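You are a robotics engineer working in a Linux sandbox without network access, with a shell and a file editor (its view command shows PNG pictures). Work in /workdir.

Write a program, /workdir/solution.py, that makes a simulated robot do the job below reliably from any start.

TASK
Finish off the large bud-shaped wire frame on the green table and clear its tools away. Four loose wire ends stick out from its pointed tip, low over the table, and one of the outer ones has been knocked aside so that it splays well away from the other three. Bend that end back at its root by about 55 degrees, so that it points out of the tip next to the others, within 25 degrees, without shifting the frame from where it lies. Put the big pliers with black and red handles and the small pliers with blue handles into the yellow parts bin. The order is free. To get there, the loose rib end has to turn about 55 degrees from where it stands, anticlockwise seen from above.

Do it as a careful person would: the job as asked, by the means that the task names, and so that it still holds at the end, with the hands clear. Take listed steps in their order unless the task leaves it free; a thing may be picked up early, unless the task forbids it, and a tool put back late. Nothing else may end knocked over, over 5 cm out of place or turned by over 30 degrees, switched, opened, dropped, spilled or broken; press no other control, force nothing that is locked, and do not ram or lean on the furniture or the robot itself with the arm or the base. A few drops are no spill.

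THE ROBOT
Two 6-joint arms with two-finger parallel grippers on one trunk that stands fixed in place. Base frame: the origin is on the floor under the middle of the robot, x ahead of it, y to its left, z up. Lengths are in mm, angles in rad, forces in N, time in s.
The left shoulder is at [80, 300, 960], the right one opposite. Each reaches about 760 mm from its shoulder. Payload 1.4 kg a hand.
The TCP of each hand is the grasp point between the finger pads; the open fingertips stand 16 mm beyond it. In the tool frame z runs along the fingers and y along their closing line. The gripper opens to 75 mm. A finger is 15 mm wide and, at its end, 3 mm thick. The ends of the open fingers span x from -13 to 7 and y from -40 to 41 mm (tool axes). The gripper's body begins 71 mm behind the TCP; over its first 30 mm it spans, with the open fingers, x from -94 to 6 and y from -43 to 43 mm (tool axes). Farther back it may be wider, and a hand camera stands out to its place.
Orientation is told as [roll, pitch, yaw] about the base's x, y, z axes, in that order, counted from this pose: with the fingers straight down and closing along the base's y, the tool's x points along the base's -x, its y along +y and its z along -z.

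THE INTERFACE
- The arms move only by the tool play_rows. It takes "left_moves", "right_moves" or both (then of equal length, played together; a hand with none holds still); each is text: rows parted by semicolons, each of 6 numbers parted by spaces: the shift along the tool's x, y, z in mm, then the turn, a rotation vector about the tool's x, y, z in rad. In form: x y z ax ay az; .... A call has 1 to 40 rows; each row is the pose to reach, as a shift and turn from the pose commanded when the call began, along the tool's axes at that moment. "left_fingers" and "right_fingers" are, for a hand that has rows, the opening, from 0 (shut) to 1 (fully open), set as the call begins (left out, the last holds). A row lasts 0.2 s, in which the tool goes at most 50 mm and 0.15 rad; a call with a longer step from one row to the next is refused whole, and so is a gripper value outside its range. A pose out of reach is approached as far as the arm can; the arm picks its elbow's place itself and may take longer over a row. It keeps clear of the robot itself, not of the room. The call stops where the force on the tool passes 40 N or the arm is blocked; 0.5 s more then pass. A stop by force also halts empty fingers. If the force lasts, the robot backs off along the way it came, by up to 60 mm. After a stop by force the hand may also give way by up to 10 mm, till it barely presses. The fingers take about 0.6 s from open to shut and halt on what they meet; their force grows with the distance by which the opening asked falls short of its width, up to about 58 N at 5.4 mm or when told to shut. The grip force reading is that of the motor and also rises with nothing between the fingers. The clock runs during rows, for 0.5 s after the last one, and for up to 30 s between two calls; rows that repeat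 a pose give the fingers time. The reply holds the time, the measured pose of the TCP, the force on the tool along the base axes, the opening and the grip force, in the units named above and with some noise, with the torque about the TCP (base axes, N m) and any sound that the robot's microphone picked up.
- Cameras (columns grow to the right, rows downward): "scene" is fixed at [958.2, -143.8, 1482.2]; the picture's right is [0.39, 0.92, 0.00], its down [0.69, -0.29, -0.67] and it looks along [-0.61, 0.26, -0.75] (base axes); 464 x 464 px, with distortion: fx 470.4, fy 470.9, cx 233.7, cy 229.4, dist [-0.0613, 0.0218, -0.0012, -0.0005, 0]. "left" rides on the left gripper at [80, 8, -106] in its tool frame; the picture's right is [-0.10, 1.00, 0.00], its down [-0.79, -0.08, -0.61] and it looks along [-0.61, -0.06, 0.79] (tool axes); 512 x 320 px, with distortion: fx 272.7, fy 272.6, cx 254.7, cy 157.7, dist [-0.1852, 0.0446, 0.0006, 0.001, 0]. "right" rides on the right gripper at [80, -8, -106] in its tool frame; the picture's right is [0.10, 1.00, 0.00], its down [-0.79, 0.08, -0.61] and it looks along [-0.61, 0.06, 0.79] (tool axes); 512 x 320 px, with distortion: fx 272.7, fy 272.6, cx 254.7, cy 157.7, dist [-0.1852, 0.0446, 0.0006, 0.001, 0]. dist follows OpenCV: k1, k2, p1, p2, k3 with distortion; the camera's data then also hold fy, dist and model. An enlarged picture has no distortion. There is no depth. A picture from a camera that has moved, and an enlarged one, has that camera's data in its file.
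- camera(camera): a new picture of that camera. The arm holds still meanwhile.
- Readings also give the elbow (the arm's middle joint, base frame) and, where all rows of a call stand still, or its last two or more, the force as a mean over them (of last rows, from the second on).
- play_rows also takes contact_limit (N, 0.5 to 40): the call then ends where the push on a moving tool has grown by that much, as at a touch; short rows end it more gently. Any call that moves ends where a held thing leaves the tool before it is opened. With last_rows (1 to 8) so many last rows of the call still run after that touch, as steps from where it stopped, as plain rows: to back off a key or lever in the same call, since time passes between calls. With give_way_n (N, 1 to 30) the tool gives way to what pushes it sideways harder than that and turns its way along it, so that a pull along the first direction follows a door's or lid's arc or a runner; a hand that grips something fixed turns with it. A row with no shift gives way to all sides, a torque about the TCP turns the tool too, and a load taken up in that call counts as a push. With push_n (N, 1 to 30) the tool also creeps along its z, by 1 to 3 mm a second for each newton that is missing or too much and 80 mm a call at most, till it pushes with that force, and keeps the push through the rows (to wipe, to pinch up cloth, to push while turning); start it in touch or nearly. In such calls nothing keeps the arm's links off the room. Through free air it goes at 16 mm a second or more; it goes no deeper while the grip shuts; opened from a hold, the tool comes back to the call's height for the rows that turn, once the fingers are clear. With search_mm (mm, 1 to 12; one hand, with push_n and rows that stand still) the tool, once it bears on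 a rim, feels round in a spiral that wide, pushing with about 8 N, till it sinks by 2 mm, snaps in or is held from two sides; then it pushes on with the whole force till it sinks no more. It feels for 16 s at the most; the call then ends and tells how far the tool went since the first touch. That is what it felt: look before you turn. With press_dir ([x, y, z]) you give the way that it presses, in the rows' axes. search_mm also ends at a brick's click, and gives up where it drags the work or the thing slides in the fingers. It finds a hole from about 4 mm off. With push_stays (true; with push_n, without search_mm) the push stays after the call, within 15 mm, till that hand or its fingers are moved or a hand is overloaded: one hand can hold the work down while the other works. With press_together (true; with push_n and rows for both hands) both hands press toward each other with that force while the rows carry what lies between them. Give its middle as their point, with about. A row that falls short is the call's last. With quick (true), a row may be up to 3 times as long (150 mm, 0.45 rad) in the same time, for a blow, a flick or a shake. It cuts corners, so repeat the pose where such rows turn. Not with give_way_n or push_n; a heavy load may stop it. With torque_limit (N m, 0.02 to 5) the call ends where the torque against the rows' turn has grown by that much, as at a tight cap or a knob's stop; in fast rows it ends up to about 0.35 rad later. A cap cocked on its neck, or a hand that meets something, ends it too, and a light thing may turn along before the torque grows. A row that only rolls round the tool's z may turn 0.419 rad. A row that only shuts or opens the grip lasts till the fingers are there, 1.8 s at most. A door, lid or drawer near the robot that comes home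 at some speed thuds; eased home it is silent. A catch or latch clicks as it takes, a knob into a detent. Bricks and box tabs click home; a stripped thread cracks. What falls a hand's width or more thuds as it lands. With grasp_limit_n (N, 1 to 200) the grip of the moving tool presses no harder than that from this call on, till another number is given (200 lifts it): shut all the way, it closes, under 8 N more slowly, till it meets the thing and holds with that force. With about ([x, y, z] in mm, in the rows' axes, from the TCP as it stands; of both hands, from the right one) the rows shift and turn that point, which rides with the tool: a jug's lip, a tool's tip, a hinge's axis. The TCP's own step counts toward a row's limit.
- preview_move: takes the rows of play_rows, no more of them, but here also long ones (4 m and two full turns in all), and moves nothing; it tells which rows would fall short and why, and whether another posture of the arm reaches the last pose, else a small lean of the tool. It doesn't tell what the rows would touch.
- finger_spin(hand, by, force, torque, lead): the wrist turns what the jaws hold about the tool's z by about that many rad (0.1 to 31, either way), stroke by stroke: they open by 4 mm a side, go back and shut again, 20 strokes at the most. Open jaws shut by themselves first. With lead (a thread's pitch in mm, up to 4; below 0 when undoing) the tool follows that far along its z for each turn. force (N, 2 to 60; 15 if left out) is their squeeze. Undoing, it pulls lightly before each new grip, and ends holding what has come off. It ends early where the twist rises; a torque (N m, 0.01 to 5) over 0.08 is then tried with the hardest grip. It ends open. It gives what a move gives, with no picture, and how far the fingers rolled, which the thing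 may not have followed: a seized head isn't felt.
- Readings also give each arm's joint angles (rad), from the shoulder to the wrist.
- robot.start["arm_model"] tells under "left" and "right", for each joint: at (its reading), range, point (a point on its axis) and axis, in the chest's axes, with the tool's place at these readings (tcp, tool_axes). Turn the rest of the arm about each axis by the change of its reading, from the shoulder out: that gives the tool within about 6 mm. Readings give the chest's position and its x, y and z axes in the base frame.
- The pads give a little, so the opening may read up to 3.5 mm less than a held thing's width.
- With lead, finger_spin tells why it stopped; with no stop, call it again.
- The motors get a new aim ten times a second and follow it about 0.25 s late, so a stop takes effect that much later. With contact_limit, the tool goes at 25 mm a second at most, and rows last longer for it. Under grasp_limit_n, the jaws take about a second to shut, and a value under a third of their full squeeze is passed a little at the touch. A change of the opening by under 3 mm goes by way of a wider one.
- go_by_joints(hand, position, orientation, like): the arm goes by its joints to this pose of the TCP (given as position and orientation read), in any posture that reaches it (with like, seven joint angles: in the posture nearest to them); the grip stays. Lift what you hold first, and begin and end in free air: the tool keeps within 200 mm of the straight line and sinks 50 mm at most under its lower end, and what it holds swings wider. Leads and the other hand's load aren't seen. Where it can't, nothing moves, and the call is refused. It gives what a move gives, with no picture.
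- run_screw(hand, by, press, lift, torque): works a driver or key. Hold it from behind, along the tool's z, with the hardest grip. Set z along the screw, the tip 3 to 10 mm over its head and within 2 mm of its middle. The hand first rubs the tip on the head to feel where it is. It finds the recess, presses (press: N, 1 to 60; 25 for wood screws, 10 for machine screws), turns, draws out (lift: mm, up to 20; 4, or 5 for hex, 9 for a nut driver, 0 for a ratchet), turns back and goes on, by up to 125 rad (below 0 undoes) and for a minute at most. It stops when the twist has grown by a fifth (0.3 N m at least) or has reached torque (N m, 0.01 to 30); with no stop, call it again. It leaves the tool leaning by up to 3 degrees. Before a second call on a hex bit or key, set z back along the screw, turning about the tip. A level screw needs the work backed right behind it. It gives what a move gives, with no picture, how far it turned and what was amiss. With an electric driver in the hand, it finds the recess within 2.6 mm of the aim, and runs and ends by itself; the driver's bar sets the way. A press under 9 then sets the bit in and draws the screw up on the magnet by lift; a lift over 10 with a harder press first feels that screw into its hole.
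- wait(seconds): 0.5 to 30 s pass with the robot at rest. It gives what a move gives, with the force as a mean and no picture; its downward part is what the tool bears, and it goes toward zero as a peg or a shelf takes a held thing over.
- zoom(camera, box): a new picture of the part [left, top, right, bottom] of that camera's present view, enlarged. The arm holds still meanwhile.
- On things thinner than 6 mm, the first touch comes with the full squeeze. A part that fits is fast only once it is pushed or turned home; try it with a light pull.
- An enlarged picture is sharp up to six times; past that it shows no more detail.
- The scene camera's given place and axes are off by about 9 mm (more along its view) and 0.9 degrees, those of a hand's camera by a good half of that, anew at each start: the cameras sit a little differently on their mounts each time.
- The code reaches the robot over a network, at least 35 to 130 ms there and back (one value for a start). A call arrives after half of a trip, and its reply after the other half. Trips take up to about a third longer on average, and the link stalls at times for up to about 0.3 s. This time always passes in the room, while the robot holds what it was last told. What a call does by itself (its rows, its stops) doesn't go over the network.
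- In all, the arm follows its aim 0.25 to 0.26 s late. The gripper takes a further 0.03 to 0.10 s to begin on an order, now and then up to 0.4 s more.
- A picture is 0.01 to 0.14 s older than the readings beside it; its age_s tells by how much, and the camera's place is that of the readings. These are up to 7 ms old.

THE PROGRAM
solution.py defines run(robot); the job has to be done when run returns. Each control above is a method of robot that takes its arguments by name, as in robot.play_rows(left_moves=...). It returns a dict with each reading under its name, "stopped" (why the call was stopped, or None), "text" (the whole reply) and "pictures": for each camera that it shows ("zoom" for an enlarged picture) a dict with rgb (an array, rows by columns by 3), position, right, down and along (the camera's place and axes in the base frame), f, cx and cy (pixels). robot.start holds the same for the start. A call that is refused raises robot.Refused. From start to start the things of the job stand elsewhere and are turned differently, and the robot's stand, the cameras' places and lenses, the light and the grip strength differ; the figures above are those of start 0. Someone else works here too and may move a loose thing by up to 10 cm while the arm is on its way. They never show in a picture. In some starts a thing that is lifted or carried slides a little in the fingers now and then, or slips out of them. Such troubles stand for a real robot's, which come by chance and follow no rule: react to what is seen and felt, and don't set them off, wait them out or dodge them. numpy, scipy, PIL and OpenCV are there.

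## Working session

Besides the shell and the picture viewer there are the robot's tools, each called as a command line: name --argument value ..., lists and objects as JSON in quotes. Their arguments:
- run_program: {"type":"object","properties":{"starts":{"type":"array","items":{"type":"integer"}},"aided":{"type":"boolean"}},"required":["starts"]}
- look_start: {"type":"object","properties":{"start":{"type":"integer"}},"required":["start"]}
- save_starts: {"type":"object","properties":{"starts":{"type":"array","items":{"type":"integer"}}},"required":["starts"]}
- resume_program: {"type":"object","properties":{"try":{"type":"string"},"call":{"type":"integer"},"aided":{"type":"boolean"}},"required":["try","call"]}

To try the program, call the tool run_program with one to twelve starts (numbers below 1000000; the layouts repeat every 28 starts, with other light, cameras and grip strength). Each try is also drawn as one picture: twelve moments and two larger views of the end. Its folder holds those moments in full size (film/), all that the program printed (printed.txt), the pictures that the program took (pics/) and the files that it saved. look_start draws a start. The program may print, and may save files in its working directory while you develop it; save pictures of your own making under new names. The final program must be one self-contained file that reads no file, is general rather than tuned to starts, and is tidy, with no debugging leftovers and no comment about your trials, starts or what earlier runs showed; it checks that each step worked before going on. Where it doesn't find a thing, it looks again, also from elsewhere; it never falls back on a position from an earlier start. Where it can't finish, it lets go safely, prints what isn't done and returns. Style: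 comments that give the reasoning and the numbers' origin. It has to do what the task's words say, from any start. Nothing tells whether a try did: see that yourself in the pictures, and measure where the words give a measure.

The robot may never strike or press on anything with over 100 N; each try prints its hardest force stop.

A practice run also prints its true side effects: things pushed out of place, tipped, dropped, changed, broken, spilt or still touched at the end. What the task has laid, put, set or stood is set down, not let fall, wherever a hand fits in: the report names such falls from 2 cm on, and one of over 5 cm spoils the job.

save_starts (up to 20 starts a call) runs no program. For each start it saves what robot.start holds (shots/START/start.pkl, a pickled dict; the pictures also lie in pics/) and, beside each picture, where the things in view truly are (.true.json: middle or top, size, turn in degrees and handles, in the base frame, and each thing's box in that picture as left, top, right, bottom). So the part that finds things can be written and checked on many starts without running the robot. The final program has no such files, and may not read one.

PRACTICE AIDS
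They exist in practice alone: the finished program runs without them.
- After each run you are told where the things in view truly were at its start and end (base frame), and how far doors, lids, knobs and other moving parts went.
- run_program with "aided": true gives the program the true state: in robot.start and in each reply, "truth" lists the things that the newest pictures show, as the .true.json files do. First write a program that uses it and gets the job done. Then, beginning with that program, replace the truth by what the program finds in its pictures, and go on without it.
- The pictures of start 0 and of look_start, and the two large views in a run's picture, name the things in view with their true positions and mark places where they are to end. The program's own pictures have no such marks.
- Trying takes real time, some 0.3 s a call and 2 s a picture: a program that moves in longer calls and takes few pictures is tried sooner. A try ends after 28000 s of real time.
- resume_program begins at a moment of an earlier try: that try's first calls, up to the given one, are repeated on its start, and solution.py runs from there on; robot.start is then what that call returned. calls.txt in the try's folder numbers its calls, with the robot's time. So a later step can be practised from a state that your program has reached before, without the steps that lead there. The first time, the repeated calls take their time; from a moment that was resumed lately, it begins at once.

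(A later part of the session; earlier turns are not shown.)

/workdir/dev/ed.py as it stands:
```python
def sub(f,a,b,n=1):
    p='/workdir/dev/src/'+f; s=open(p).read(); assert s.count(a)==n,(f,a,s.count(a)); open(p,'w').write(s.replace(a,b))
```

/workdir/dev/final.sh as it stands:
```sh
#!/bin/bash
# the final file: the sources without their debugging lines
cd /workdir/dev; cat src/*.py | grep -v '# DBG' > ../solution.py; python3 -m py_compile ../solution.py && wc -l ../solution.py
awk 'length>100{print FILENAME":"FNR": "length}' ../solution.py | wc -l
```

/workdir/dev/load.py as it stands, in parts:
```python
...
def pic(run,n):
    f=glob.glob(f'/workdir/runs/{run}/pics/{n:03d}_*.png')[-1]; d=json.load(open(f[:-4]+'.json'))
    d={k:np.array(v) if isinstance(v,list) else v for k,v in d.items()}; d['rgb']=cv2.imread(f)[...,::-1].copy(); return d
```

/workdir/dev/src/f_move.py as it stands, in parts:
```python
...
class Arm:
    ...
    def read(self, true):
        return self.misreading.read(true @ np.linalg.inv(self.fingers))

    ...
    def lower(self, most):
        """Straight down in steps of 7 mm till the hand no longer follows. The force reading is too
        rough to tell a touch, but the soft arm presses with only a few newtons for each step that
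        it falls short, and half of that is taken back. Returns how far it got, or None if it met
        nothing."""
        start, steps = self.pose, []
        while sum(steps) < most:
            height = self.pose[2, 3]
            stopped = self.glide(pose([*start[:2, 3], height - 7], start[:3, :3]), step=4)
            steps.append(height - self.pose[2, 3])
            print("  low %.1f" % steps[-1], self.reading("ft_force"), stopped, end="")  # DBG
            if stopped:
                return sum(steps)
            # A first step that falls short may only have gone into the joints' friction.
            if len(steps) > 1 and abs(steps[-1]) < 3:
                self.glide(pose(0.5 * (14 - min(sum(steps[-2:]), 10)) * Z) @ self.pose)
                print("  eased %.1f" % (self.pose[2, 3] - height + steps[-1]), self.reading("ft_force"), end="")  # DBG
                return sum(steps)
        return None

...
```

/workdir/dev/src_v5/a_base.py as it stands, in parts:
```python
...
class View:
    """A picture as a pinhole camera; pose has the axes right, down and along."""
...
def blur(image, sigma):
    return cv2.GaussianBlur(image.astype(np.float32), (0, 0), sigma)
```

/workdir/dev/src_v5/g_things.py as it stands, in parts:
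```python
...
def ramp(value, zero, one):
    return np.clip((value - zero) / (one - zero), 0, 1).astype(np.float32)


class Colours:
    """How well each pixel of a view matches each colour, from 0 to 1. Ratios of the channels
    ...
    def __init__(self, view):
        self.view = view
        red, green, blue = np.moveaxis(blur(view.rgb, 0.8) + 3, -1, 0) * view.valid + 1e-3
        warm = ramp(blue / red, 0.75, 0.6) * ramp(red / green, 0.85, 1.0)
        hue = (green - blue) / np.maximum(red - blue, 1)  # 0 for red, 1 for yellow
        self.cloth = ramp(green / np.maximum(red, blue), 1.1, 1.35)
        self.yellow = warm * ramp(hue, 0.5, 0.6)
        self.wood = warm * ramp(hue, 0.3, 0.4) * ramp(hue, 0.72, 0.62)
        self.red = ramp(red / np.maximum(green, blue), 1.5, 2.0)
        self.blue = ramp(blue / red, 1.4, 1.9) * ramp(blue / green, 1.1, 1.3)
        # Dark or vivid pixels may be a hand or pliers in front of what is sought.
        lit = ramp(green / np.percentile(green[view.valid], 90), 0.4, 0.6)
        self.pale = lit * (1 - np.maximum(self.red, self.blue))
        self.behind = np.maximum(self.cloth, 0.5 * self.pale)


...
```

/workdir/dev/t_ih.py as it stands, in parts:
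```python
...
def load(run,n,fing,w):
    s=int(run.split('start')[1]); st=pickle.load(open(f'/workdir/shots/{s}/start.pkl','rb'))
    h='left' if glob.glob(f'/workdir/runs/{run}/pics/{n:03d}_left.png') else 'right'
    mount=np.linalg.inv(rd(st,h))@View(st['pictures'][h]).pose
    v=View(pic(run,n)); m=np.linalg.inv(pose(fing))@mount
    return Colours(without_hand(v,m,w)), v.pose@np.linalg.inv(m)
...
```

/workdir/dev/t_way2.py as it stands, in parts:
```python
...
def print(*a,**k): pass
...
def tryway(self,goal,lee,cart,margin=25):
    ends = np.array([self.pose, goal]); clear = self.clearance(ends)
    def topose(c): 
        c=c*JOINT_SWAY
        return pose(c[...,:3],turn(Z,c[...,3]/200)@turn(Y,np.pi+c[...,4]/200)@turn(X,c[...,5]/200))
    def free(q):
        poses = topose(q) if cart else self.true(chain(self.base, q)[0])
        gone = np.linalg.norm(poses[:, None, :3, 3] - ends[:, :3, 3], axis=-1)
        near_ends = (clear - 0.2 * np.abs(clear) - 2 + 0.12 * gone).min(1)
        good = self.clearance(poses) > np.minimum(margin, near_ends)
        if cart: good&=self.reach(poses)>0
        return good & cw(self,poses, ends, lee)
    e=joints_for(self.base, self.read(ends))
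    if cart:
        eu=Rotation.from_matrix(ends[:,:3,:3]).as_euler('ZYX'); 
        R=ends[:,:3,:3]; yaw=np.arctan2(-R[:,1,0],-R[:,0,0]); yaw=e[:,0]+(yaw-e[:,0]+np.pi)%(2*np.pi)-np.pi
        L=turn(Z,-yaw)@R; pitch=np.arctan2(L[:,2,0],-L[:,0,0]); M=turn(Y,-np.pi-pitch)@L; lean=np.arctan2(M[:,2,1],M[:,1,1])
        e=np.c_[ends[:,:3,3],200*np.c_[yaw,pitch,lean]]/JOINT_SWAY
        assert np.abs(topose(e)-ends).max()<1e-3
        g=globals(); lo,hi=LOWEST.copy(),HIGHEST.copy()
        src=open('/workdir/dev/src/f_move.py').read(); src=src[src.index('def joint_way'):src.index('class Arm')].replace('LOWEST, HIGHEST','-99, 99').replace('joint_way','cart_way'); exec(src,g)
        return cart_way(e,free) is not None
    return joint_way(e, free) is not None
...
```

```bash
cd /workdir/dev; python3 - <<'E'
from ed import sub
sub('g_things.py','''        self.yellow = warm * ramp(hue, 0.5, 0.6)
''','''        # The robot's dark shelf mirrors the bin, but both dimly and palely (about 48 42 31).
        vivid = np.maximum(ramp(blue / red, 0.58, 0.5), ramp(red - blue, 30, 45))
        self.yellow = warm * ramp(hue, 0.5, 0.6) * vivid
''')
sub('f_move.py','''            # A first step that falls short may only have gone into the joints' friction.
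            if len(steps) > 1 and abs(steps[-1]) < 3:''','''            # A short step may only have gone into the joints' friction if it is the first one,
            # or if it follows a long one.
            if len(steps) > 1 and abs(steps[-1]) < 3 and sum(steps[-2:]) < 13:''')
E
cat > /tmp/c.py <<'E'
exec(open('/workdir/dev/load.py').read())
rows=[]
for run,n in (('045_start1021',84),('045_start1021',267),('037_start58',104),('037_start68',108),('037_start65',123)):
    v=View(pic(run,n)); c=Colours(v); print(run,n,blur(v.rgb,2)[170,90].round(),blur(v.rgb,2)[230,150].round())
    ims=[v.rgb[...,::-1]]+[cv2.cvtColor((m*255).astype(np.uint8),cv2.COLOR_GRAY2BGR) for m in (c.yellow,)]
    rows.append(np.vstack([cv2.resize(i,(300,188)) for i in ims]))
cv2.imwrite('/workdir/viz/a.png',np.hstack(rows))
E
rm -f ../viz/a.png; python3 /tmp/c.py
```

```text
045_start1021 84 [48. 45. 38.] [43. 37. 27.]
045_start1021 267 [38. 34. 24.] [43. 37. 25.]
037_start58 104 [151. 113.   1.] [111.  78.   0.]
037_start68 108 [81. 62.  9.] [84. 65.  8.]
037_start65 123 [179. 149.  45.] [180. 150.  47.]
```

View /workdir/viz/a.png

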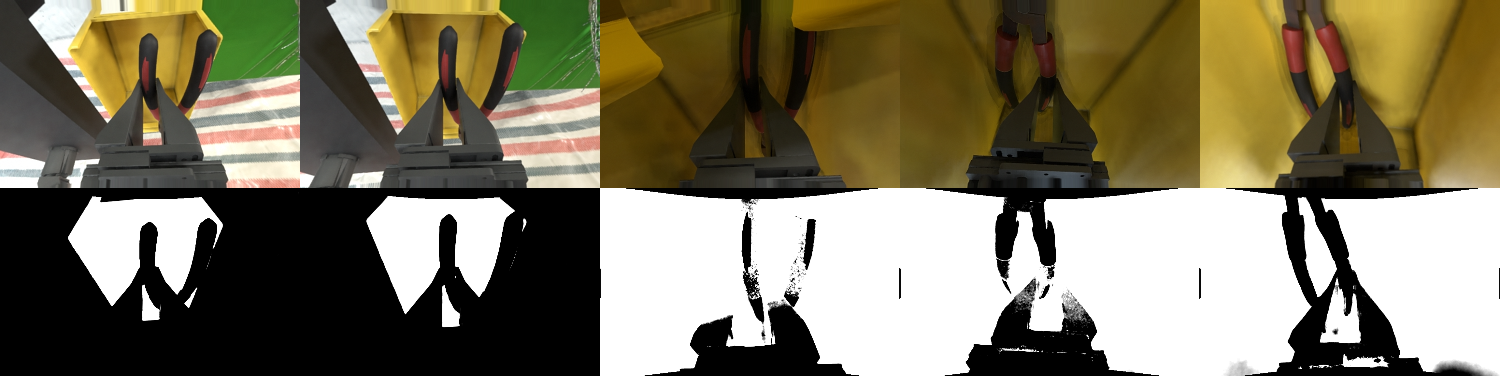

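```bash
cd /workdir/dev; sed -i 's/(about 48 42 31)/(about 43 37 27)/' src/g_things.py; ./final.sh; cp ../solution.py final_v2.py; grep -c DBG ../solution.py
```

```text
2268 ../solution.py
0
0
```

run_program --starts '[2016,2029,2031,2032,2037,2038]'

```text
start 2016: the program ran to its end; ended at 678 s after 342 calls; force stops 0; side effects: none; picture: runs/046_start2016/film.png
truly, at the start (base frame, mm): combination pliers middle [385.0, 214.0, 728.0], turned -71.0 degrees; scrap tray top [395.0, -140.0, 724.0], turned -180.0 degrees; small blue pliers middle [426.0, 388.0, 727.0], turned -159.0 degrees; pliers handle middle [404.0, 236.0, 728.0], turned to 1.0 degrees (shut 0.0, open 32.0); pliers handle middle [444.0, 368.0, 726.0], turned to 6.0 degrees (shut 0.0, open 32.0); parts bin middle [395.0, -140.0, 782.0], turned -180.0 degrees; thick wooden mandrel middle [485.0, 480.0, 780.0], turned -180.0 degrees; upright wire end tip middle [636.0, 513.0, 879.0], turned to -0.0 degrees (shut 0.0, open 178.0); upright wire end middle middle [635.0, 515.0, 851.0], turned to -0.0 degrees (shut 0.0, open 178.0); large wire frame middle [681.0, 84.0, 870.0], turned -180.0 degrees; small started wire frame middle [615.0, 600.0, 770.0], turned 180.0 degrees; red lamp cord middle [148.0, -549.0, 1093.0]; upright wire end middle middle [700.0, 620.0, 852.0], turned to 0.0 degrees (shut 0.0, open 178.0)
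truly, at the end (base frame, mm): loose rib end middle [674.0, -76.0, 757.0], turned to -3.9 degrees (shut 0.0, open 178.0); combination pliers middle [417.0, -143.0, 732.0], turned -84.0 degrees; scrap tray top [395.0, -140.0, 724.0], turned 180.0 degrees; small blue pliers middle [369.0, -126.0, 731.0], turned 91.0 degrees; red lamp cord middle [148.0, -549.0, 1093.0]; thick wooden mandrel middle [485.0, 480.0, 780.0], turned -180.0 degrees; parts bin middle [395.0, -140.0, 782.0], turned 180.0 degrees; pliers handle middle [350.0, -138.0, 730.0], turned to -0.0 degrees (shut 0.0, open 32.0); pliers handle middle [440.0, -126.0, 732.0], turned to 0.0 degrees (shut 0.0, open 32.0); small started wire frame middle [615.0, 600.0, 770.0], turned 180.0 degrees
truly, parts that move: pliers handle turns from 0 (shut) to 32 (open) degrees: 1 at the start, 0.3 to 1 on the way, 0.3 at the end; pliers handle turns from 0 (shut) to 32 (open) degrees: 6 at the start, 6 to 6 on the way, 6 at the end; upright wire end tip turns from 0 (shut) to 178 (open) degrees: -0 at the start, -0 to -0 on the way, -0 at the end; upright wire end middle turns from 0 (shut) to 178 (open) degrees: -0 at the start, -0 to -0 on the way, -0 at the end; upright wire end middle turns from 0 (shut) to 178 (open) degrees: 0 at the start, 0 to 0 on the way, 0 at the end; straight wire end middle turns from 0 (shut) to 178 (open) degrees: -0 at the start, -0 to -0 on the way, -0 at the end; raised wire end middle turns from 0 (shut) to 178 (open) degrees: 0 at the start, 0 to 0 on the way, 0 at the end; raised wire end tip turns from 0 (shut) to 178 (open) degrees: -0 at the start, -0 to -0 on the way, -0 at the end
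Trouble: the left hand was stopped: stopped in row 7 (left hand): the held thing left the tool; the commanded pose is now the measured one.
Trouble: the left arm was stopped on its way: stopped in row 17 (left hand): the held thing left the tool; the commanded pose is now the measured one.

start 2029: the program ran to its end; ended at 499 s after 230 calls; force stops 0; side effects: none; picture: runs/046_start2029/film.png
truly, at the start (base frame, mm): combination pliers middle [277.0, 156.0, 728.0], turned -100.0 degrees; small blue pliers middle [329.0, 348.0, 727.0], turned -150.0 degrees; pliers handle middle [350.0, 331.0, 726.0], turned to 6.0 degrees (shut 0.0, open 32.0); thick wooden mandrel middle [382.0, 480.0, 780.0], turned -180.0 degrees; parts bin middle [292.0, -140.0, 782.0], turned -180.0 degrees; pliers handle middle [305.0, 165.0, 728.0], turned to 1.0 degrees (shut 0.0, open 32.0); upright wire end tip middle [533.0, 513.0, 879.0], turned to -0.0 degrees (shut 0.0, open 178.0); upright wire end middle middle [532.0, 515.0, 851.0], turned to -0.0 degrees (shut 0.0, open 178.0); upright wire end middle [532.0, 516.0, 828.0], turned to -0.0 degrees (shut 0.0, open 178.0); large wire frame middle [578.0, 84.0, 870.0], turned -180.0 degrees; loose rib end middle middle [544.0, -80.0, 770.0], turned to -0.0 degrees (shut 0.0, open 178.0); small started wire frame middle [512.0, 600.0, 770.0], turned 180.0 degrees
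truly, at the end (base frame, mm): loose rib end middle [568.0, -79.0, 757.0], turned to 2.6 degrees (shut 0.0, open 178.0); combination pliers middle [316.0, -147.0, 732.0], turned -89.0 degrees; scrap tray top [292.0, -141.0, 724.0], turned 180.0 degrees; small blue pliers middle [320.0, -131.0, 745.0], turned 92.0 degrees; thick wooden mandrel middle [382.0, 480.0, 780.0], turned -180.0 degrees; small started wire frame middle [512.0, 600.0, 770.0], turned 180.0 degrees; parts bin middle [292.0, -141.0, 782.0], turned 180.0 degrees; pliers handle middle [301.0, -143.0, 747.0], turned to 0.0 degrees (shut 0.0, open 32.0); pliers handle middle [340.0, -132.0, 732.0], turned to 0.0 degrees (shut 0.0, open 32.0); loose rib end tip middle [579.0, -160.0, 752.0], turned to -0.1 degrees (shut 0.0, open 178.0); loose rib end tip middle [614.0, -167.0, 776.0], turned to -0.1 degrees (shut 0.0, open 178.0); loose rib end tip middle [550.0, -129.0, 760.0], turned to -1.5 degrees (shut 0.0, open 178.0); red lamp cord middle [48.0, -549.0, 1093.0]; loose rib end middle middle [581.0, -123.0, 756.0], turned to -0.1 degrees (shut 0.0, open 178.0); loose rib end middle middle [606.0, -125.0, 771.0], turned to -0.0 degrees (shut 0.0, open 178.0); loose rib end middle middle [560.0, -101.0, 759.0], turned to -1.4 degrees (shut 0.0, open 178.0)
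truly, parts that move: pliers handle turns from 0 (shut) to 32 (open) degrees: 6 at the start, 6 to 6 on the way, 6 at the end; pliers handle turns from 0 (shut) to 32 (open) degrees: 1 at the start, 0.4 to 1 on the way, 0.4 at the end; upright wire end tip turns from 0 (shut) to 178 (open) degrees: -0 at the start, -0 to -0 on the way, -0 at the end; upright wire end middle turns from 0 (shut) to 178 (open) degrees: -0 at the start, -0 to -0 on the way, -0 at the end; upright wire end turns from 0 (shut) to 178 (open) degrees: -0 at the start, -0 to -0 on the way, -0 at the end; loose rib end middle turns from 0 (shut) to 178 (open) degrees: -0 at the start, -0 to -0 on the way, -0 at the end; raised wire end turns from 0 (shut) to 178 (open) degrees: -0 at the start, -0 to -0 on the way, -0 at the end; loose rib end tip turns from 0 (shut) to 178 (open) degrees: -0 at the start, -0.1 to -0 on the way, -0.1 at the end

start 2031: the program ran to its end; ended at 589 s after 297 calls; force stops 0; side effects: none; picture: runs/046_start2031/film.png
truly, at the start (base frame, mm): combination pliers middle [375.0, 140.0, 728.0], turned -80.0 degrees; scrap tray top [447.0, -140.0, 724.0], turned -180.0 degrees; small blue pliers middle [408.0, 408.0, 727.0], turned -137.0 degrees; pliers handle middle [432.0, 396.0, 726.0], turned to 6.0 degrees (shut 0.0, open 32.0); parts bin middle [447.0, -140.0, 782.0], turned -180.0 degrees; pliers handle middle [398.0, 158.0, 728.0], turned to 1.0 degrees (shut 0.0, open 32.0); thick wooden mandrel middle [537.0, 480.0, 780.0], turned -180.0 degrees; raised wire end middle middle [623.0, 142.0, 977.0], turned to 0.0 degrees (shut 0.0, open 178.0); upright wire end middle middle [582.0, 580.0, 849.0], turned to -0.0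 degrees (shut 0.0, open 178.0); upright wire end middle [583.0, 580.0, 827.0], turned to -0.0 degrees (shut 0.0, open 178.0); upright wire end tip middle [688.0, 513.0, 879.0], turned to -0.0 degrees (shut 0.0, open 178.0); large wire frame middle [733.0, 84.0, 870.0], turned -180.0 degrees; red lamp cord middle [148.0, -549.0, 1093.0]; loose rib end middle middle [761.0, -125.0, 771.0], turned to -0.0 degrees (shut 0.0, open 178.0); small started wire frame middle [667.0, 600.0, 770.0], turned 180.0 degrees
truly, at the end (base frame, mm): loose rib end middle [721.0, -77.0, 758.0], turned to 10.6 degrees (shut 0.0, open 178.0); combination pliers middle [467.0, -148.0, 732.0], turned -83.0 degrees; scrap tray top [447.0, -140.0, 724.0], turned 180.0 degrees; small blue pliers middle [464.0, -143.0, 747.0], turned -89.0 degrees; red lamp cord middle [148.0, -549.0, 1093.0]; thick wooden mandrel middle [537.0, 480.0, 780.0], turned -180.0 degrees; parts bin middle [447.0, -140.0, 782.0], turned 180.0 degrees; pliers handle middle [487.0, -132.0, 745.0], turned to 4.5 degrees (shut 0.0, open 32.0); pliers handle middle [495.0, -132.0, 732.0], turned to 4.6 degrees (shut 0.0, open 32.0); small started wire frame middle [667.0, 600.0, 770.0], turned 180.0 degrees
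truly, parts that move: pliers handle turns from 0 (shut) to 32 (open) degrees: 6 at the start, 6 to 6 on the way, 6 at the end; pliers handle turns from 0 (shut) to 32 (open) degrees: 1 at the start, 1 to 1 on the way, 1 at the end; raised wire end middle turns from 0 (shut) to 178 (open) degrees: 0 at the start, 0 to 0.1 on the way, 0.1 at the end; upright wire end middle turns from 0 (shut) to 178 (open) degrees: -0 at the start, -0 to -0 on the way, -0 at the end; upright wire end turns from 0 (shut) to 178 (open) degrees: -0 at the start, -0 to -0 on the way, -0 at the end; upright wire end tip turns from 0 (shut) to 178 (open) degrees: -0 at the start, -0 to -0 on the way, -0 at the end; loose rib end middle turns from 0 (shut) to 178 (open) degrees: -0 at the start, -0 to 0.7 on the way, 0.7 at the end; straight wire end tip turns from 0 (shut) to 178 (open) degrees: -0 at the start, -0 to -0 on the way, -0 at the end

start 2032: the program ran to its end; ended at 634 s after 265 calls; force stops 0; side effects: none; picture: runs/046_start2032/film.png
truly, at the start (base frame, mm): combination pliers middle [319.0, 85.0, 728.0], turned 94.0 degrees; scrap tray top [320.0, -174.0, 724.0], turned -180.0 degrees; small blue pliers middle [314.0, 364.0, 727.0], turned 100.0 degrees; thick wooden mandrel middle [410.0, 446.0, 780.0], turned -180.0 degrees; parts bin middle [320.0, -174.0, 782.0], turned -180.0 degrees; pliers handle middle [291.0, 350.0, 726.0], turned to 6.0 degrees (shut 0.0, open 32.0); upright wire end tip middle [561.0, 479.0, 879.0], turned to -0.0 degrees (shut 0.0, open 178.0); upright wire end middle middle [560.0, 481.0, 851.0], turned to -0.0 degrees (shut 0.0, open 178.0); upright wire end middle [560.0, 482.0, 828.0], turned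 to -0.0 degrees (shut 0.0, open 178.0); upright wire end tip middle [453.0, 545.0, 876.0], turned to -0.0 degrees (shut 0.0, open 178.0); loose rib end tip middle [547.0, -124.0, 782.0], turned to -0.0 degrees (shut 0.0, open 178.0); loose rib end middle middle [572.0, -115.0, 770.0], turned to -0.0 degrees (shut 0.0, open 178.0); pliers handle middle [294.0, 69.0, 728.0], turned to 1.0 degrees (shut 0.0, open 32.0); large wire frame middle [606.0, 49.0, 870.0], turned -180.0 degrees; small started wire frame middle [540.0, 566.0, 770.0], turned 180.0 degrees; upright wire end middle [624.0, 586.0, 828.0], turned to -0.0 degrees (shut 0.0, open 178.0)
truly, at the end (base frame, mm): loose rib end middle [598.0, -114.0, 757.0], turned to 1.1 degrees (shut 0.0, open 178.0); combination pliers middle [290.0, -183.0, 732.0], turned -87.0 degrees; scrap tray top [320.0, -176.0, 724.0], turned -180.0 degrees; small blue pliers middle [274.0, -179.0, 740.0], turned -83.0 degrees; upright wire end tip middle [453.0, 545.0, 876.0], turned to -0.0 degrees (shut 0.0, open 178.0); thick wooden mandrel middle [410.0, 446.0, 780.0], turned -180.0 degrees; upright wire end tip middle [561.0, 479.0, 879.0], turned to -0.0 degrees (shut 0.0, open 178.0); parts bin middle [320.0, -176.0, 782.0], turned -180.0 degrees; small started wire frame middle [540.0, 566.0, 770.0], turned 180.0 degrees; pliers handle middle [293.0, -166.0, 739.0], turned to 1.0 degrees (shut 0.0, open 32.0); pliers handle middle [314.0, -167.0, 732.0], turned to 0.2 degrees (shut 0.0, open 32.0); red lamp cord middle [48.0, -599.0, 1093.0]; loose rib end tip middle [579.0, -164.0, 755.0], turned to -2.0 degrees (shut 0.0, open 178.0); loose rib end tip middle [609.0, -195.0, 752.0], turned to -0.1 degrees (shut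 0.0, open 178.0); loose rib end tip middle [644.0, -202.0, 776.0], turned to -0.1 degrees (shut 0.0, open 178.0); loose rib end middle middle [611.0, -158.0, 756.0], turned to -0.1 degrees (shut 0.0, open 178.0)
truly, parts that move: pliers handle turns from 0 (shut) to 32 (open) degrees: 6 at the start, 6 to 6 on the way, 6 at the end; upright wire end tip turns from 0 (shut) to 178 (open) degrees: -0 at the start, -0 to -0 on the way, -0 at the end; upright wire end middle turns from 0 (shut) to 178 (open) degrees: -0 at the start, -0 to -0 on the way, -0 at the end; upright wire end turns from 0 (shut) to 178 (open) degrees: -0 at the start, -0 to -0 on the way, -0 at the end; upright wire end tip turns from 0 (shut) to 178 (open) degrees: -0 at the start, -0 to -0 on the way, -0 at the end; loose rib end tip turns from 0 (shut) to 178 (open) degrees: -0 at the start, -0 to -0 on the way, -0 at the end; loose rib end middle turns from 0 (shut) to 178 (open) degrees: -0 at the start, -0.1 to -0 on the way, -0.1 at the end; pliers handle turns from 0 (shut) to 32 (open) degrees: 1 at the start, 1 to 1 on the way, 1 at the end

start 2037: the program ran to its end; ended at 508 s after 234 calls; force stops 0; side effects: none; picture: runs/046_start2037/film.png
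truly, at the start (base frame, mm): combination pliers middle [291.0, 208.0, 728.0], turned -106.0 degrees; scrap tray top [320.0, -93.0, 724.0], turned -180.0 degrees; small blue pliers middle [476.0, 375.0, 727.0], turned 178.0 degrees; pliers handle middle [485.0, 350.0, 726.0], turned to 6.0 degrees (shut 0.0, open 32.0); pliers handle middle [320.0, 214.0, 728.0], turned to 1.0 degrees (shut 0.0, open 32.0); parts bin middle [320.0, -93.0, 782.0], turned -180.0 degrees; thick wooden mandrel middle [410.0, 527.0, 780.0], turned -180.0 degrees; large wire frame middle [606.0, 131.0, 870.0], turned -180.0 degrees; upright wire end tip middle [561.0, 560.0, 879.0], turned to -0.0 degrees (shut 0.0, open 178.0); upright wire end middle middle [560.0, 562.0, 851.0], turned to -0.0 degrees (shut 0.0, open 178.0); loose rib end tip middle [547.0, -42.0, 782.0], turned to -0.0 degrees (shut 0.0, open 178.0); loose rib end middle middle [572.0, -33.0, 770.0], turned to -0.0 degrees (shut 0.0, open 178.0); small started wire frame middle [540.0, 647.0, 770.0], turned 180.0 degrees
truly, at the end (base frame, mm): loose rib end middle [597.0, -31.0, 757.0], turned to 1.5 degrees (shut 0.0, open 178.0); combination pliers middle [338.0, -95.0, 732.0], turned -87.0 degrees; scrap tray top [320.0, -93.0, 724.0], turned 180.0 degrees; small blue pliers middle [299.0, -90.0, 731.0], turned 86.0 degrees; thick wooden mandrel middle [410.0, 527.0, 780.0], turned -180.0 degrees; red lamp cord middle [48.0, -549.0, 1093.0]; large wire frame middle [607.0, 132.0, 870.0], turned 180.0 degrees; small started wire frame middle [540.0, 647.0, 770.0], turned 180.0 degrees; parts bin middle [320.0, -93.0, 782.0], turned 180.0 degrees; pliers handle middle [279.0, -99.0, 730.0], turned to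 0.0 degrees (shut 0.0, open 32.0); pliers handle middle [362.0, -79.0, 732.0], turned to 0.7 degrees (shut 0.0, open 32.0)
truly, parts that move: pliers handle turns from 0 (shut) to 32 (open) degrees: 6 at the start, 6 to 6 on the way, 6 at the end; pliers handle turns from 0 (shut) to 32 (open) degrees: 1 at the start, 1 to 1 on the way, 1 at the end; upright wire end tip turns from 0 (shut) to 178 (open) degrees: -0 at the start, -0 to -0 on the way, -0 at the end; upright wire end middle turns from 0 (shut) to 178 (open) degrees: -0 at the start, -0 to -0 on the way, -0 at the end; loose rib end tip turns from 0 (shut) to 178 (open) degrees: -0 at the start, -1 to -0 on the way, -1 at the end; loose rib end middle turns from 0 (shut) to 178 (open) degrees: -0 at the start, -0 to -0 on the way, -0 at the end; loose rib end tip turns from 0 (shut) to 178 (open) degrees: -0 at the start, -0.1 to -0 on the way, -0.1 at the end; loose rib end tip turns from 0 (shut) to 178 (open) degrees: -0 at the start, -0 to -0 on the way, -0 at the end

start 2038: the program ran to its end; ended at 497 s after 231 calls; force stops 0; side effects: none; picture: runs/046_start2038/film.png
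truly, at the start (base frame, mm): combination pliers middle [381.0, 218.0, 728.0], turned -92.0 degrees; scrap tray top [370.0, -80.0, 724.0], turned -180.0 degrees; small blue pliers middle [464.0, 425.0, 727.0], turned -142.0 degrees; parts bin middle [370.0, -80.0, 782.0], turned -180.0 degrees; pliers handle middle [407.0, 231.0, 728.0], turned to 1.0 degrees (shut 0.0, open 32.0)
truly, at the end (base frame, mm): loose rib end middle [647.0, -15.0, 757.0], turned to 1.7 degrees (shut 0.0, open 178.0); combination pliers middle [391.0, -87.0, 732.0], turned -89.0 degrees; scrap tray top [370.0, -80.0, 724.0], turned -180.0 degrees; small blue pliers middle [398.0, -76.0, 746.0], turned 91.0 degrees; thick wooden mandrel middle [460.0, 540.0, 780.0], turned -180.0 degrees; red lamp cord middle [98.0, -599.0, 1093.0]; parts bin middle [370.0, -80.0, 782.0], turned -180.0 degrees; pliers handle middle [378.0, -87.0, 747.0], turned to 0.1 degrees (shut 0.0, open 32.0); small started wire frame middle [590.0, 660.0, 770.0], turned 180.0 degrees; large wire frame middle [656.0, 148.0, 870.0], turned -180.0 degrees; pliers handle middle [415.0, -72.0, 732.0], turned to 0.0 degrees (shut 0.0, open 32.0); short hooked wire end middle middle [731.0, 154.0, 988.0], turned to 0.0 degrees (shut 0.0, open 178.0)
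truly, parts that move: pliers handle turns from 0 (shut) to 32 (open) degrees: 1 at the start, 0 to 6.2 on the way, 0 at the end; raised wire end turns from 0 (shut) to 178 (open) degrees: -0 at the start, -0 to -0 on the way, -0 at the end; raised wire end middle turns from 0 (shut) to 178 (open) degrees: 0 at the start, 0 to 0 on the way, 0 at the end; raised wire end tip turns from 0 (shut) to 178 (open) degrees: -0 at the start, -0 to -0 on the way, -0 at the end; loose rib end tip turns from 0 (shut) to 178 (open) degrees: -0 at the start, -0 to -0 on the way, -0 at the end; loose rib end tip turns from 0 (shut) to 178 (open) degrees: -0 at the start, -0 to -0 on the way, -0 at the end; loose rib end middle turns from 0 (shut) to 178 (open) degrees: -0 at the start, -0 to -0 on the way, -0 at the end; loose rib end middle turns from 0 (shut) to 178 (open) degrees: -0 at the start, -0 to -0 on the way, -0 at the end
```

View /workdir/runs/046_start2016/film.png

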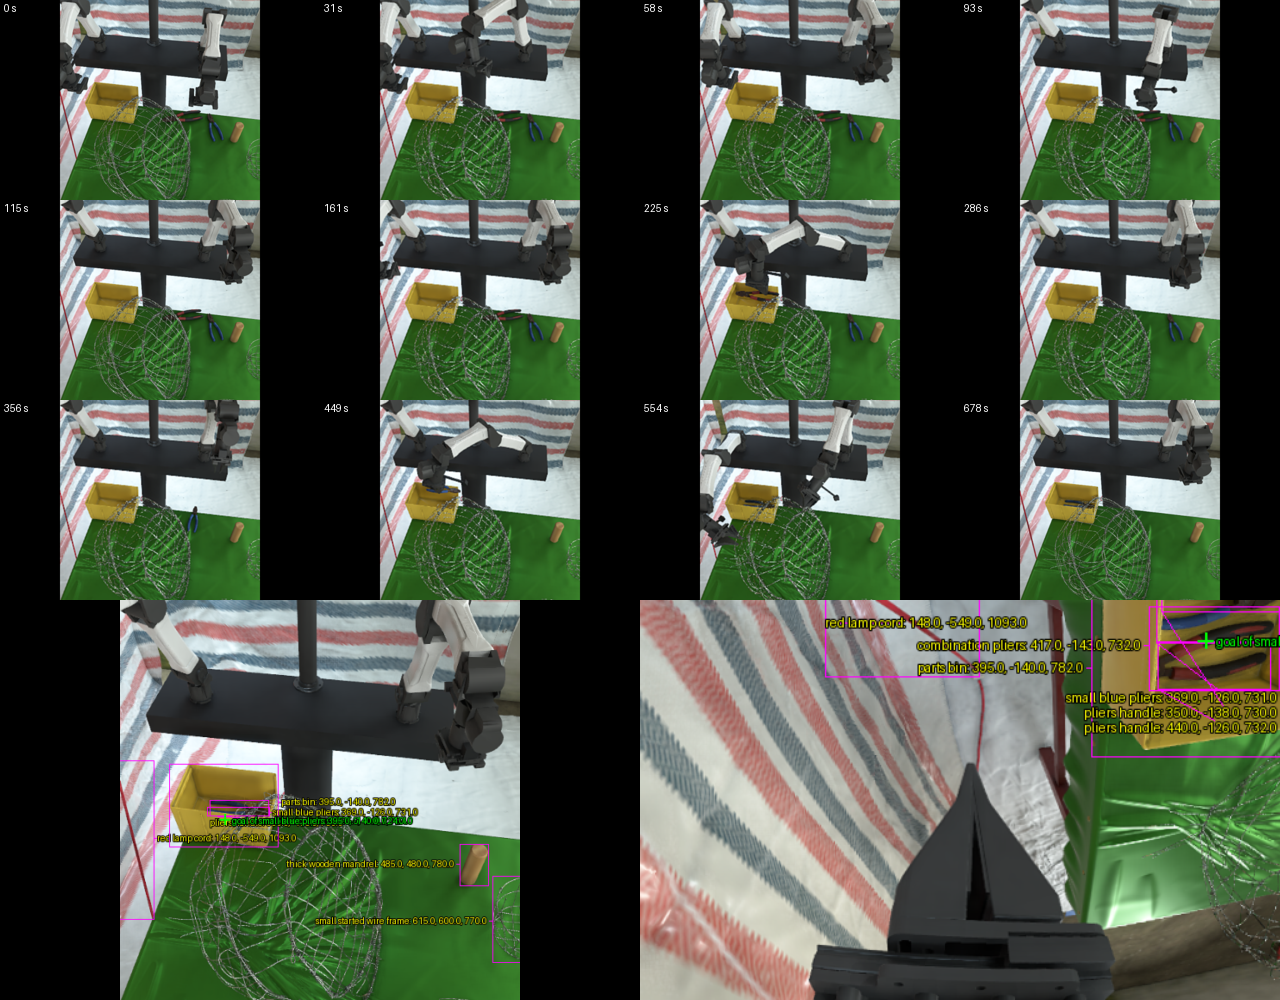

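run_program --starts '[2039,2041,2018,2022,2025,2028]'

```text
start 2039: the program ran to its end; ended at 594 s after 276 calls; force stops 0; side effects: none; picture: runs/047_start2039/film.png
truly, at the start (base frame, mm): combination pliers middle [332.0, 183.0, 728.0], turned -102.0 degrees; scrap tray top [370.0, -87.0, 724.0], turned -180.0 degrees; small blue pliers middle [378.0, 396.0, 727.0], turned -1.0 degrees; pliers handle middle [360.0, 191.0, 728.0], turned to 1.0 degrees (shut 0.0, open 32.0); pliers handle middle [369.0, 421.0, 726.0], turned to 6.0 degrees (shut 0.0, open 32.0); parts bin middle [370.0, -87.0, 782.0], turned -180.0 degrees; thick wooden mandrel middle [460.0, 533.0, 780.0], turned -180.0 degrees; large wire frame middle [665.0, 132.0, 870.0], turned -180.0 degrees; upright wire end middle middle [610.0, 568.0, 851.0], turned to -0.0 degrees (shut 0.0, open 178.0); upright wire end middle [610.0, 569.0, 828.0], turned to -0.0 degrees (shut 0.0, open 178.0); loose rib end tip middle [700.0, -119.0, 777.0], turned to -0.0 degrees (shut 0.0, open 178.0); small started wire frame middle [590.0, 653.0, 770.0], turned 180.0 degrees; red lamp cord middle [98.0, -549.0, 1093.0]
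truly, at the end (base frame, mm): loose rib end middle [658.0, -30.0, 756.0], turned to -5.2 degrees (shut 0.0, open 178.0); combination pliers middle [381.0, -88.0, 732.0], turned -89.0 degrees; scrap tray top [370.0, -87.0, 724.0], turned -180.0 degrees; small blue pliers middle [393.0, -88.0, 741.0], turned -89.0 degrees; thick wooden mandrel middle [457.0, 544.0, 780.0], turned 177.0 degrees; red lamp cord middle [98.0, -549.0, 1093.0]; parts bin middle [370.0, -87.0, 782.0], turned -180.0 degrees; pliers handle middle [410.0, -76.0, 750.0], turned to 0.3 degrees (shut 0.0, open 32.0); pliers handle middle [406.0, -74.0, 732.0], turned to 0.1 degrees (shut 0.0, open 32.0); small started wire frame middle [590.0, 653.0, 770.0], turned 180.0 degrees; large wire frame middle [667.0, 133.0, 870.0], turned -180.0 degrees
truly, parts that move: pliers handle turns from 0 (shut) to 32 (open) degrees: 1 at the start, 1 to 1 on the way, 1 at the end; pliers handle turns from 0 (shut) to 32 (open) degrees: 6 at the start, 6 to 6 on the way, 6 at the end; upright wire end middle turns from 0 (shut) to 178 (open) degrees: -0 at the start, -0 to -0 on the way, -0 at the end; upright wire end turns from 0 (shut) to 178 (open) degrees: -0 at the start, -0 to -0 on the way, -0 at the end; loose rib end tip turns from 0 (shut) to 178 (open) degrees: -0 at the start, -0 to -0 on the way, -0 at the end; straight wire end middle turns from 0 (shut) to 178 (open) degrees: -0 at the start, -0 to -0 on the way, -0 at the end; raised wire end middle turns from 0 (shut) to 178 (open) degrees: 0 at the start, 0 to 0 on the way, 0 at the end; raised wire end tip turns from 0 (shut) to 178 (open) degrees: -0 at the start, -0 to -0 on the way, -0 at the end

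start 2041: the program ran to its end; ended at 483 s after 233 calls; force stops 0; side effects: none; picture: runs/047_start2041/film.png
truly, at the start (base frame, mm): combination pliers middle [280.0, 185.0, 728.0], turned -94.0 degrees; scrap tray top [320.0, -164.0, 724.0], turned -180.0 degrees; small blue pliers middle [412.0, 323.0, 727.0], turned 163.0 degrees; pliers handle middle [414.0, 296.0, 726.0], turned to 6.0 degrees (shut 0.0, open 32.0); thick wooden mandrel middle [410.0, 456.0, 780.0], turned -180.0 degrees; parts bin middle [320.0, -164.0, 782.0], turned -180.0 degrees; pliers handle middle [306.0, 197.0, 728.0], turned to 1.0 degrees (shut 0.0, open 32.0); raised wire end tip middle [515.0, 133.0, 987.0], turned to -0.0 degrees (shut 0.0, open 178.0); upright wire end tip middle [561.0, 489.0, 879.0], turned to -0.0 degrees (shut 0.0, open 178.0); upright wire end middle middle [560.0, 491.0, 851.0], turned to -0.0 degrees (shut 0.0, open 178.0); upright wire end middle [560.0, 492.0, 828.0], turned to -0.0 degrees (shut 0.0, open 178.0); loose rib end tip middle [547.0, -113.0, 782.0], turned to -0.0 degrees (shut 0.0, open 178.0); loose rib end tip middle [607.0, -184.0, 752.0], turned to -0.0 degrees (shut 0.0, open 178.0); loose rib end middle middle [572.0, -104.0, 770.0], turned to -0.0 degrees (shut 0.0, open 178.0); loose rib end tip middle [642.0, -191.0, 777.0], turned to -0.0 degrees (shut 0.0, open 178.0); loose rib end middle middle [634.0, -149.0, 771.0], turned to -0.0 degrees (shut 0.0, open 178.0)
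truly, at the end (base frame, mm): loose rib end middle [596.0, -101.0, 757.0], turned to -0.3 degrees (shut 0.0, open 178.0); combination pliers middle [337.0, -166.0, 732.0], turned -93.0 degrees; scrap tray top [320.0, -165.0, 724.0], turned 180.0 degrees; small blue pliers middle [306.0, -172.0, 731.0], turned 87.0 degrees; thick wooden mandrel middle [410.0, 456.0, 780.0], turned -180.0 degrees; raised wire end tip middle [515.0, 135.0, 987.0], turned to -0.0 degrees (shut 0.0, open 178.0); parts bin middle [320.0, -165.0, 782.0], turned 180.0 degrees; pliers handle middle [285.0, -182.0, 730.0], turned to 0.7 degrees (shut 0.0, open 32.0); pliers handle middle [362.0, -153.0, 732.0], turned to 0.0 degrees (shut 0.0, open 32.0); red lamp cord middle [48.0, -549.0, 1093.0]; loose rib end tip middle [580.0, -153.0, 758.0], turned to -1.9 degrees (shut 0.0, open 178.0); loose rib end tip middle [607.0, -183.0, 752.0], turned to -0.1 degrees (shut 0.0, open 178.0); loose rib end tip middle [641.0, -190.0, 777.0], turned to -0.1 degrees (shut 0.0, open 178.0); loose rib end middle middle [609.0, -145.0, 756.0], turned to -0.1 degrees (shut 0.0, open 178.0); loose rib end middle middle [589.0, -124.0, 758.0], turned to -1.5 degrees (shut 0.0, open 178.0); loose rib end middle middle [633.0, -147.0, 771.0], turned to 0.0 degrees (shut 0.0, open 178.0)
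truly, parts that move: pliers handle turns from 0 (shut) to 32 (open) degrees: 6 at the start, 6 to 6 on the way, 6 at the end; pliers handle turns from 0 (shut) to 32 (open) degrees: 1 at the start, 0.4 to 1 on the way, 0.4 at the end; raised wire end tip turns from 0 (shut) to 178 (open) degrees: -0 at the start, -0 to -0 on the way, -0 at the end; upright wire end tip turns from 0 (shut) to 178 (open) degrees: -0 at the start, -0 to -0 on the way, -0 at the end; upright wire end middle turns from 0 (shut) to 178 (open) degrees: -0 at the start, -0 to -0 on the way, -0 at the end; upright wire end turns from 0 (shut) to 178 (open) degrees: -0 at the start, -0 to -0 on the way, -0 at the end; loose rib end tip turns from 0 (shut) to 178 (open) degrees: -0 at the start, -0 to -0 on the way, -0 at the end; loose rib end tip turns from 0 (shut) to 178 (open) degrees: -0 at the start, -0 to -0 on the way, -0 at the end

start 2018: the program ran to its end; ended at 582 s after 273 calls; force stops 0; side effects: none; picture: runs/047_start2018/film.png
truly, at the start (base frame, mm): combination pliers middle [413.0, 221.0, 728.0], turned -84.0 degrees; scrap tray top [399.0, -89.0, 724.0], turned 0.0 degrees; small blue pliers middle [472.0, 410.0, 727.0], turned 142.0 degrees; pliers handle middle [437.0, 237.0, 728.0], turned to 1.0 degrees (shut 0.0, open 32.0); pliers handle middle [464.0, 384.0, 726.0], turned to 6.0 degrees (shut 0.0, open 32.0); parts bin middle [399.0, -89.0, 782.0], turned 0.0 degrees; thick wooden mandrel middle [510.0, 527.0, 780.0], turned -180.0 degrees; large wire frame middle [706.0, 131.0, 870.0], turned -180.0 degrees; upright wire end tip middle [661.0, 560.0, 879.0], turned to -0.0 degrees (shut 0.0, open 178.0); upright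 wire end middle middle [660.0, 562.0, 851.0], turned to -0.0 degrees (shut 0.0, open 178.0); red lamp cord middle [148.0, -549.0, 1093.0]; small started wire frame middle [640.0, 647.0, 770.0], turned 180.0 degrees
truly, at the end (base frame, mm): loose rib end middle [698.0, -29.0, 757.0], turned to 8.4 degrees (shut 0.0, open 178.0); combination pliers middle [414.0, -84.0, 732.0], turned -92.0 degrees; scrap tray top [399.0, -89.0, 724.0], turned 0.0 degrees; small blue pliers middle [416.0, -97.0, 746.0], turned 74.0 degrees; thick wooden mandrel middle [510.0, 527.0, 780.0], turned -180.0 degrees; red lamp cord middle [148.0, -549.0, 1093.0]; pliers handle middle [392.0, -102.0, 745.0], turned to 2.0 degrees (shut 0.0, open 32.0); parts bin middle [399.0, -89.0, 782.0], turned 0.0 degrees; small started wire frame middle [640.0, 647.0, 770.0], turned 180.0 degrees; pliers handle middle [445.0, -72.0, 732.0], turned to 5.0 degrees (shut 0.0, open 32.0); large wire frame middle [707.0, 133.0, 870.0], turned -179.0 degrees
truly, parts that move: pliers handle turns from 0 (shut) to 32 (open) degrees: 1 at the start, 0.8 to 1 on the way, 0.8 at the end; pliers handle turns from 0 (shut) to 32 (open) degrees: 6 at the start, 6 to 6 on the way, 6 at the end; upright wire end tip turns from 0 (shut) to 178 (open) degrees: -0 at the start, -0 to -0 on the way, -0 at the end; upright wire end middle turns from 0 (shut) to 178 (open) degrees: -0 at the start, -0 to -0 on the way, -0 at the end; raised wire end turns from 0 (shut) to 178 (open) degrees: -0 at the start, -0 to -0 on the way, -0 at the end; raised wire end middle turns from 0 (shut) to 178 (open) degrees: 0 at the start, 0 to 0 on the way, 0 at the end; raised wire end tip turns from 0 (shut) to 178 (open)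 degrees: -0 at the start, -0 to -0 on the way, -0 at the end; loose rib end tip turns from 0 (shut) to 178 (open) degrees: -0 at the start, -0 to -0 on the way, -0 at the end

start 2022: the program ran to its end; ended at 629 s after 322 calls; force stops 0; side effects: none; picture: runs/047_start2022/film.png
truly, at the start (base frame, mm): combination pliers middle [385.0, 107.0, 728.0], turned -99.0 degrees; scrap tray top [458.0, -140.0, 724.0], turned -180.0 degrees; small blue pliers middle [389.0, 392.0, 727.0], turned 52.0 degrees; pliers handle middle [363.0, 400.0, 726.0], turned to 6.0 degrees (shut 0.0, open 32.0); parts bin middle [458.0, -140.0, 782.0], turned -180.0 degrees; pliers handle middle [412.0, 117.0, 728.0], turned to 1.0 degrees (shut 0.0, open 32.0); thick wooden mandrel middle [548.0, 480.0, 780.0], turned -180.0 degrees; upright wire end tip middle [699.0, 513.0, 879.0], turned to -0.0 degrees (shut 0.0, open 178.0); red lamp cord middle [148.0, -549.0, 1093.0]; large wire frame middle [744.0, 84.0, 870.0], turned -180.0 degrees; small started wire frame middle [678.0, 600.0, 770.0], turned 180.0 degrees; loose rib end middle middle [772.0, -125.0, 771.0], turned to -0.0 degrees (shut 0.0, open 178.0)
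truly, at the end (base frame, mm): loose rib end middle [737.0, -71.0, 758.0], turned to 11.9 degrees (shut 0.0, open 178.0); combination pliers middle [485.0, -150.0, 732.0], turned -86.0 degrees; scrap tray top [458.0, -142.0, 724.0], turned 180.0 degrees; small blue pliers middle [468.0, -153.0, 745.0], turned -93.0 degrees; red lamp cord middle [148.0, -549.0, 1093.0]; thick wooden mandrel middle [548.0, 480.0, 780.0], turned -180.0 degrees; parts bin middle [458.0, -142.0, 782.0], turned 180.0 degrees; pliers handle middle [492.0, -145.0, 744.0], turned to 4.7 degrees (shut 0.0, open 32.0); pliers handle middle [510.0, -134.0, 732.0], turned to 1.4 degrees (shut 0.0, open 32.0); small started wire frame middle [678.0, 600.0, 770.0], turned 180.0 degrees
truly, parts that move: pliers handle turns from 0 (shut) to 32 (open) degrees: 6 at the start, 6 to 6 on the way, 6 at the end; pliers handle turns from 0 (shut) to 32 (open) degrees: 1 at the start, 1 to 1 on the way, 1 at the end; upright wire end tip turns from 0 (shut) to 178 (open) degrees: -0 at the start, -0 to -0 on the way, -0 at the end; loose rib end middle turns from 0 (shut) to 178 (open) degrees: -0 at the start, -0 to -0 on the way, -0 at the end; loose rib end turns from 0 (shut) to 178 (open) degrees: 55 at the start, 11.9 to 55 on the way, 11.9 at the end; straight wire end tip turns from 0 (shut) to 178 (open) degrees: -0 at the start, -0 to -0 on the way, -0 at the end; straight wire end middle turns from 0 (shut) to 178 (open) degrees: -0 at the start, -0 to -0 on the way, -0 at the end; raised wire end turns from 0 (shut) to 178 (open) degrees: -0 at the start, -0 to -0 on the way, -0 at the end

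start 2025: the program ran to its end; ended at 701 s after 337 calls; force stops 0; side effects: none; picture: runs/047_start2025/film.png
truly, at the start (base frame, mm): combination pliers middle [369.0, 302.0, 728.0], turned -83.0 degrees; scrap tray top [415.0, -88.0, 724.0], turned 119.0 degrees; small blue pliers middle [481.0, 553.0, 727.0], turned -24.0 degrees; pliers handle middle [393.0, 319.0, 728.0], turned to 1.0 degrees (shut 0.0, open 32.0); parts bin middle [415.0, -88.0, 782.0], turned 119.0 degrees; large wire frame middle [656.0, 246.0, 870.0], turned -180.0 degrees; pliers handle middle [482.0, 580.0, 726.0], turned to 6.0 degrees (shut 0.0, open 32.0); thick wooden mandrel middle [460.0, 641.0, 780.0], turned -180.0 degrees; red lamp cord middle [98.0, -499.0, 1093.0]
truly, at the end (base frame, mm): loose rib end middle [649.0, 83.0, 757.0], turned to 5.5 degrees (shut 0.0, open 178.0); combination pliers middle [422.0, -115.0, 732.0], turned -148.0 degrees; scrap tray top [415.0, -88.0, 724.0], turned 119.0 degrees; small blue pliers middle [413.0, -113.0, 750.0], turned -148.0 degrees; red lamp cord middle [98.0, -499.0, 1093.0]; thick wooden mandrel middle [460.0, 641.0, 780.0], turned -180.0 degrees; large wire frame middle [655.0, 246.0, 870.0], turned -178.0 degrees; pliers handle middle [430.0, -121.0, 738.0], turned to 0.0 degrees (shut 0.0, open 32.0); pliers handle middle [447.0, -128.0, 732.0], turned to 0.1 degrees (shut 0.0, open 32.0); parts bin middle [415.0, -88.0, 782.0], turned 119.0 degrees; short hooked wire end tip middle [742.0, 253.0, 997.0], turned to -0.0 degrees (shut 0.0, open 178.0)
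truly, parts that move: pliers handle turns from 0 (shut) to 32 (open) degrees: 1 at the start, 1 to 1 on the way, 1 at the end; pliers handle turns from 0 (shut) to 32 (open) degrees: 6 at the start, 6 to 6 on the way, 6 at the end; raised wire end tip turns from 0 (shut) to 178 (open) degrees: -0 at the start, -0 to -0 on the way, -0 at the end; loose rib end tip turns from 0 (shut) to 178 (open) degrees: -0 at the start, -0 to -0 on the way, -0 at the end; loose rib end middle turns from 0 (shut) to 178 (open) degrees: -0 at the start, -0 to -0 on the way, -0 at the end; loose rib end tip turns from 0 (shut) to 178 (open) degrees: -0 at the start, -0 to -0 on the way, -0 at the end; loose rib end tip turns from 0 (shut) to 178 (open) degrees: -0 at the start, -0 to -0 on the way, -0 at the end; short hooked wire end middle turns from 0 (shut) to 178 (open) degrees: 0 at the start, 0 to 0 on the way, 0 at the end

start 2028: the program ran to its end; ended at 575 s after 271 calls; force stops 0; side effects: none; picture: runs/047_start2028/film.png
truly, at the start (base frame, mm): combination pliers middle [353.0, 158.0, 728.0], turned -78.0 degrees; scrap tray top [364.0, -142.0, 724.0], turned -3.0 degrees; small blue pliers middle [480.0, 360.0, 727.0], turned -155.0 degrees; pliers handle middle [499.0, 341.0, 726.0], turned to 6.0 degrees (shut 0.0, open 32.0); pliers handle middle [375.0, 177.0, 728.0], turned to 1.0 degrees (shut 0.0, open 32.0); parts bin middle [364.0, -142.0, 782.0], turned -3.0 degrees; thick wooden mandrel middle [488.0, 480.0, 780.0], turned -180.0 degrees; raised wire end middle middle [574.0, 142.0, 977.0], turned to 0.0 degrees (shut 0.0, open 178.0); raised wire end tip middle [593.0, 157.0, 987.0], turned to -0.0 degrees (shut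 0.0, open 178.0); upright wire end tip middle [639.0, 513.0, 879.0], turned to -0.0 degrees (shut 0.0, open 178.0); upright wire end middle middle [638.0, 515.0, 851.0], turned to -0.0 degrees (shut 0.0, open 178.0); loose rib end tip middle [685.0, -160.0, 752.0], turned to -0.0 degrees (shut 0.0, open 178.0); large wire frame middle [684.0, 84.0, 870.0], turned -180.0 degrees; loose rib end middle middle [687.0, -123.0, 756.0], turned to -0.0 degrees (shut 0.0, open 178.0); loose rib end middle middle [712.0, -125.0, 771.0], turned to -0.0 degrees (shut 0.0, open 178.0); small started wire frame middle [618.0, 600.0, 770.0], turned 180.0 degrees
truly, at the end (base frame, mm): loose rib end middle [675.0, -78.0, 757.0], turned to 5.5 degrees (shut 0.0, open 178.0); combination pliers middle [384.0, -136.0, 732.0], turned -97.0 degrees; scrap tray top [364.0, -142.0, 724.0], turned -3.0 degrees; small blue pliers middle [369.0, -152.0, 741.0], turned -91.0 degrees; thick wooden mandrel middle [488.0, 480.0, 780.0], turned -180.0 degrees; raised wire end tip middle [594.0, 157.0, 987.0], turned to -0.0 degrees (shut 0.0, open 178.0); raised wire end middle middle [575.0, 143.0, 977.0], turned to 0.0 degrees (shut 0.0, open 178.0); red lamp cord middle [98.0, -549.0, 1093.0]; parts bin middle [364.0, -142.0, 782.0], turned -3.0 degrees; pliers handle middle [390.0, -141.0, 739.0], turned to 1.2 degrees (shut 0.0, open 32.0); small started wire frame middle [618.0, 600.0, 770.0], turned 180.0 degrees; pliers handle middle [410.0, -125.0, 732.0], turned to 0.1 degrees (shut 0.0, open 32.0)
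truly, parts that move: pliers handle turns from 0 (shut) to 32 (open) degrees: 6 at the start, 6 to 6 on the way, 6 at the end; pliers handle turns from 0 (shut) to 32 (open) degrees: 1 at the start, 1 to 1 on the way, 1 at the end; raised wire end middle turns from 0 (shut) to 178 (open) degrees: 0 at the start, 0 to 0 on the way, 0 at the end; raised wire end tip turns from 0 (shut) to 178 (open) degrees: -0 at the start, -0 to -0 on the way, -0 at the end; upright wire end tip turns from 0 (shut) to 178 (open) degrees: -0 at the start, -0 to -0 on the way, -0 at the end; upright wire end middle turns from 0 (shut) to 178 (open) degrees: -0 at the start, -0 to -0 on the way, -0 at the end; loose rib end tip turns from 0 (shut) to 178 (open) degrees: -0 at the start, -0 to -0 on the way, -0 at the end; loose rib end middle turns from 0 (shut) to 178 (open) degrees: -0 at the start, -0.1 to -0 on the way, -0.1 at the end
```

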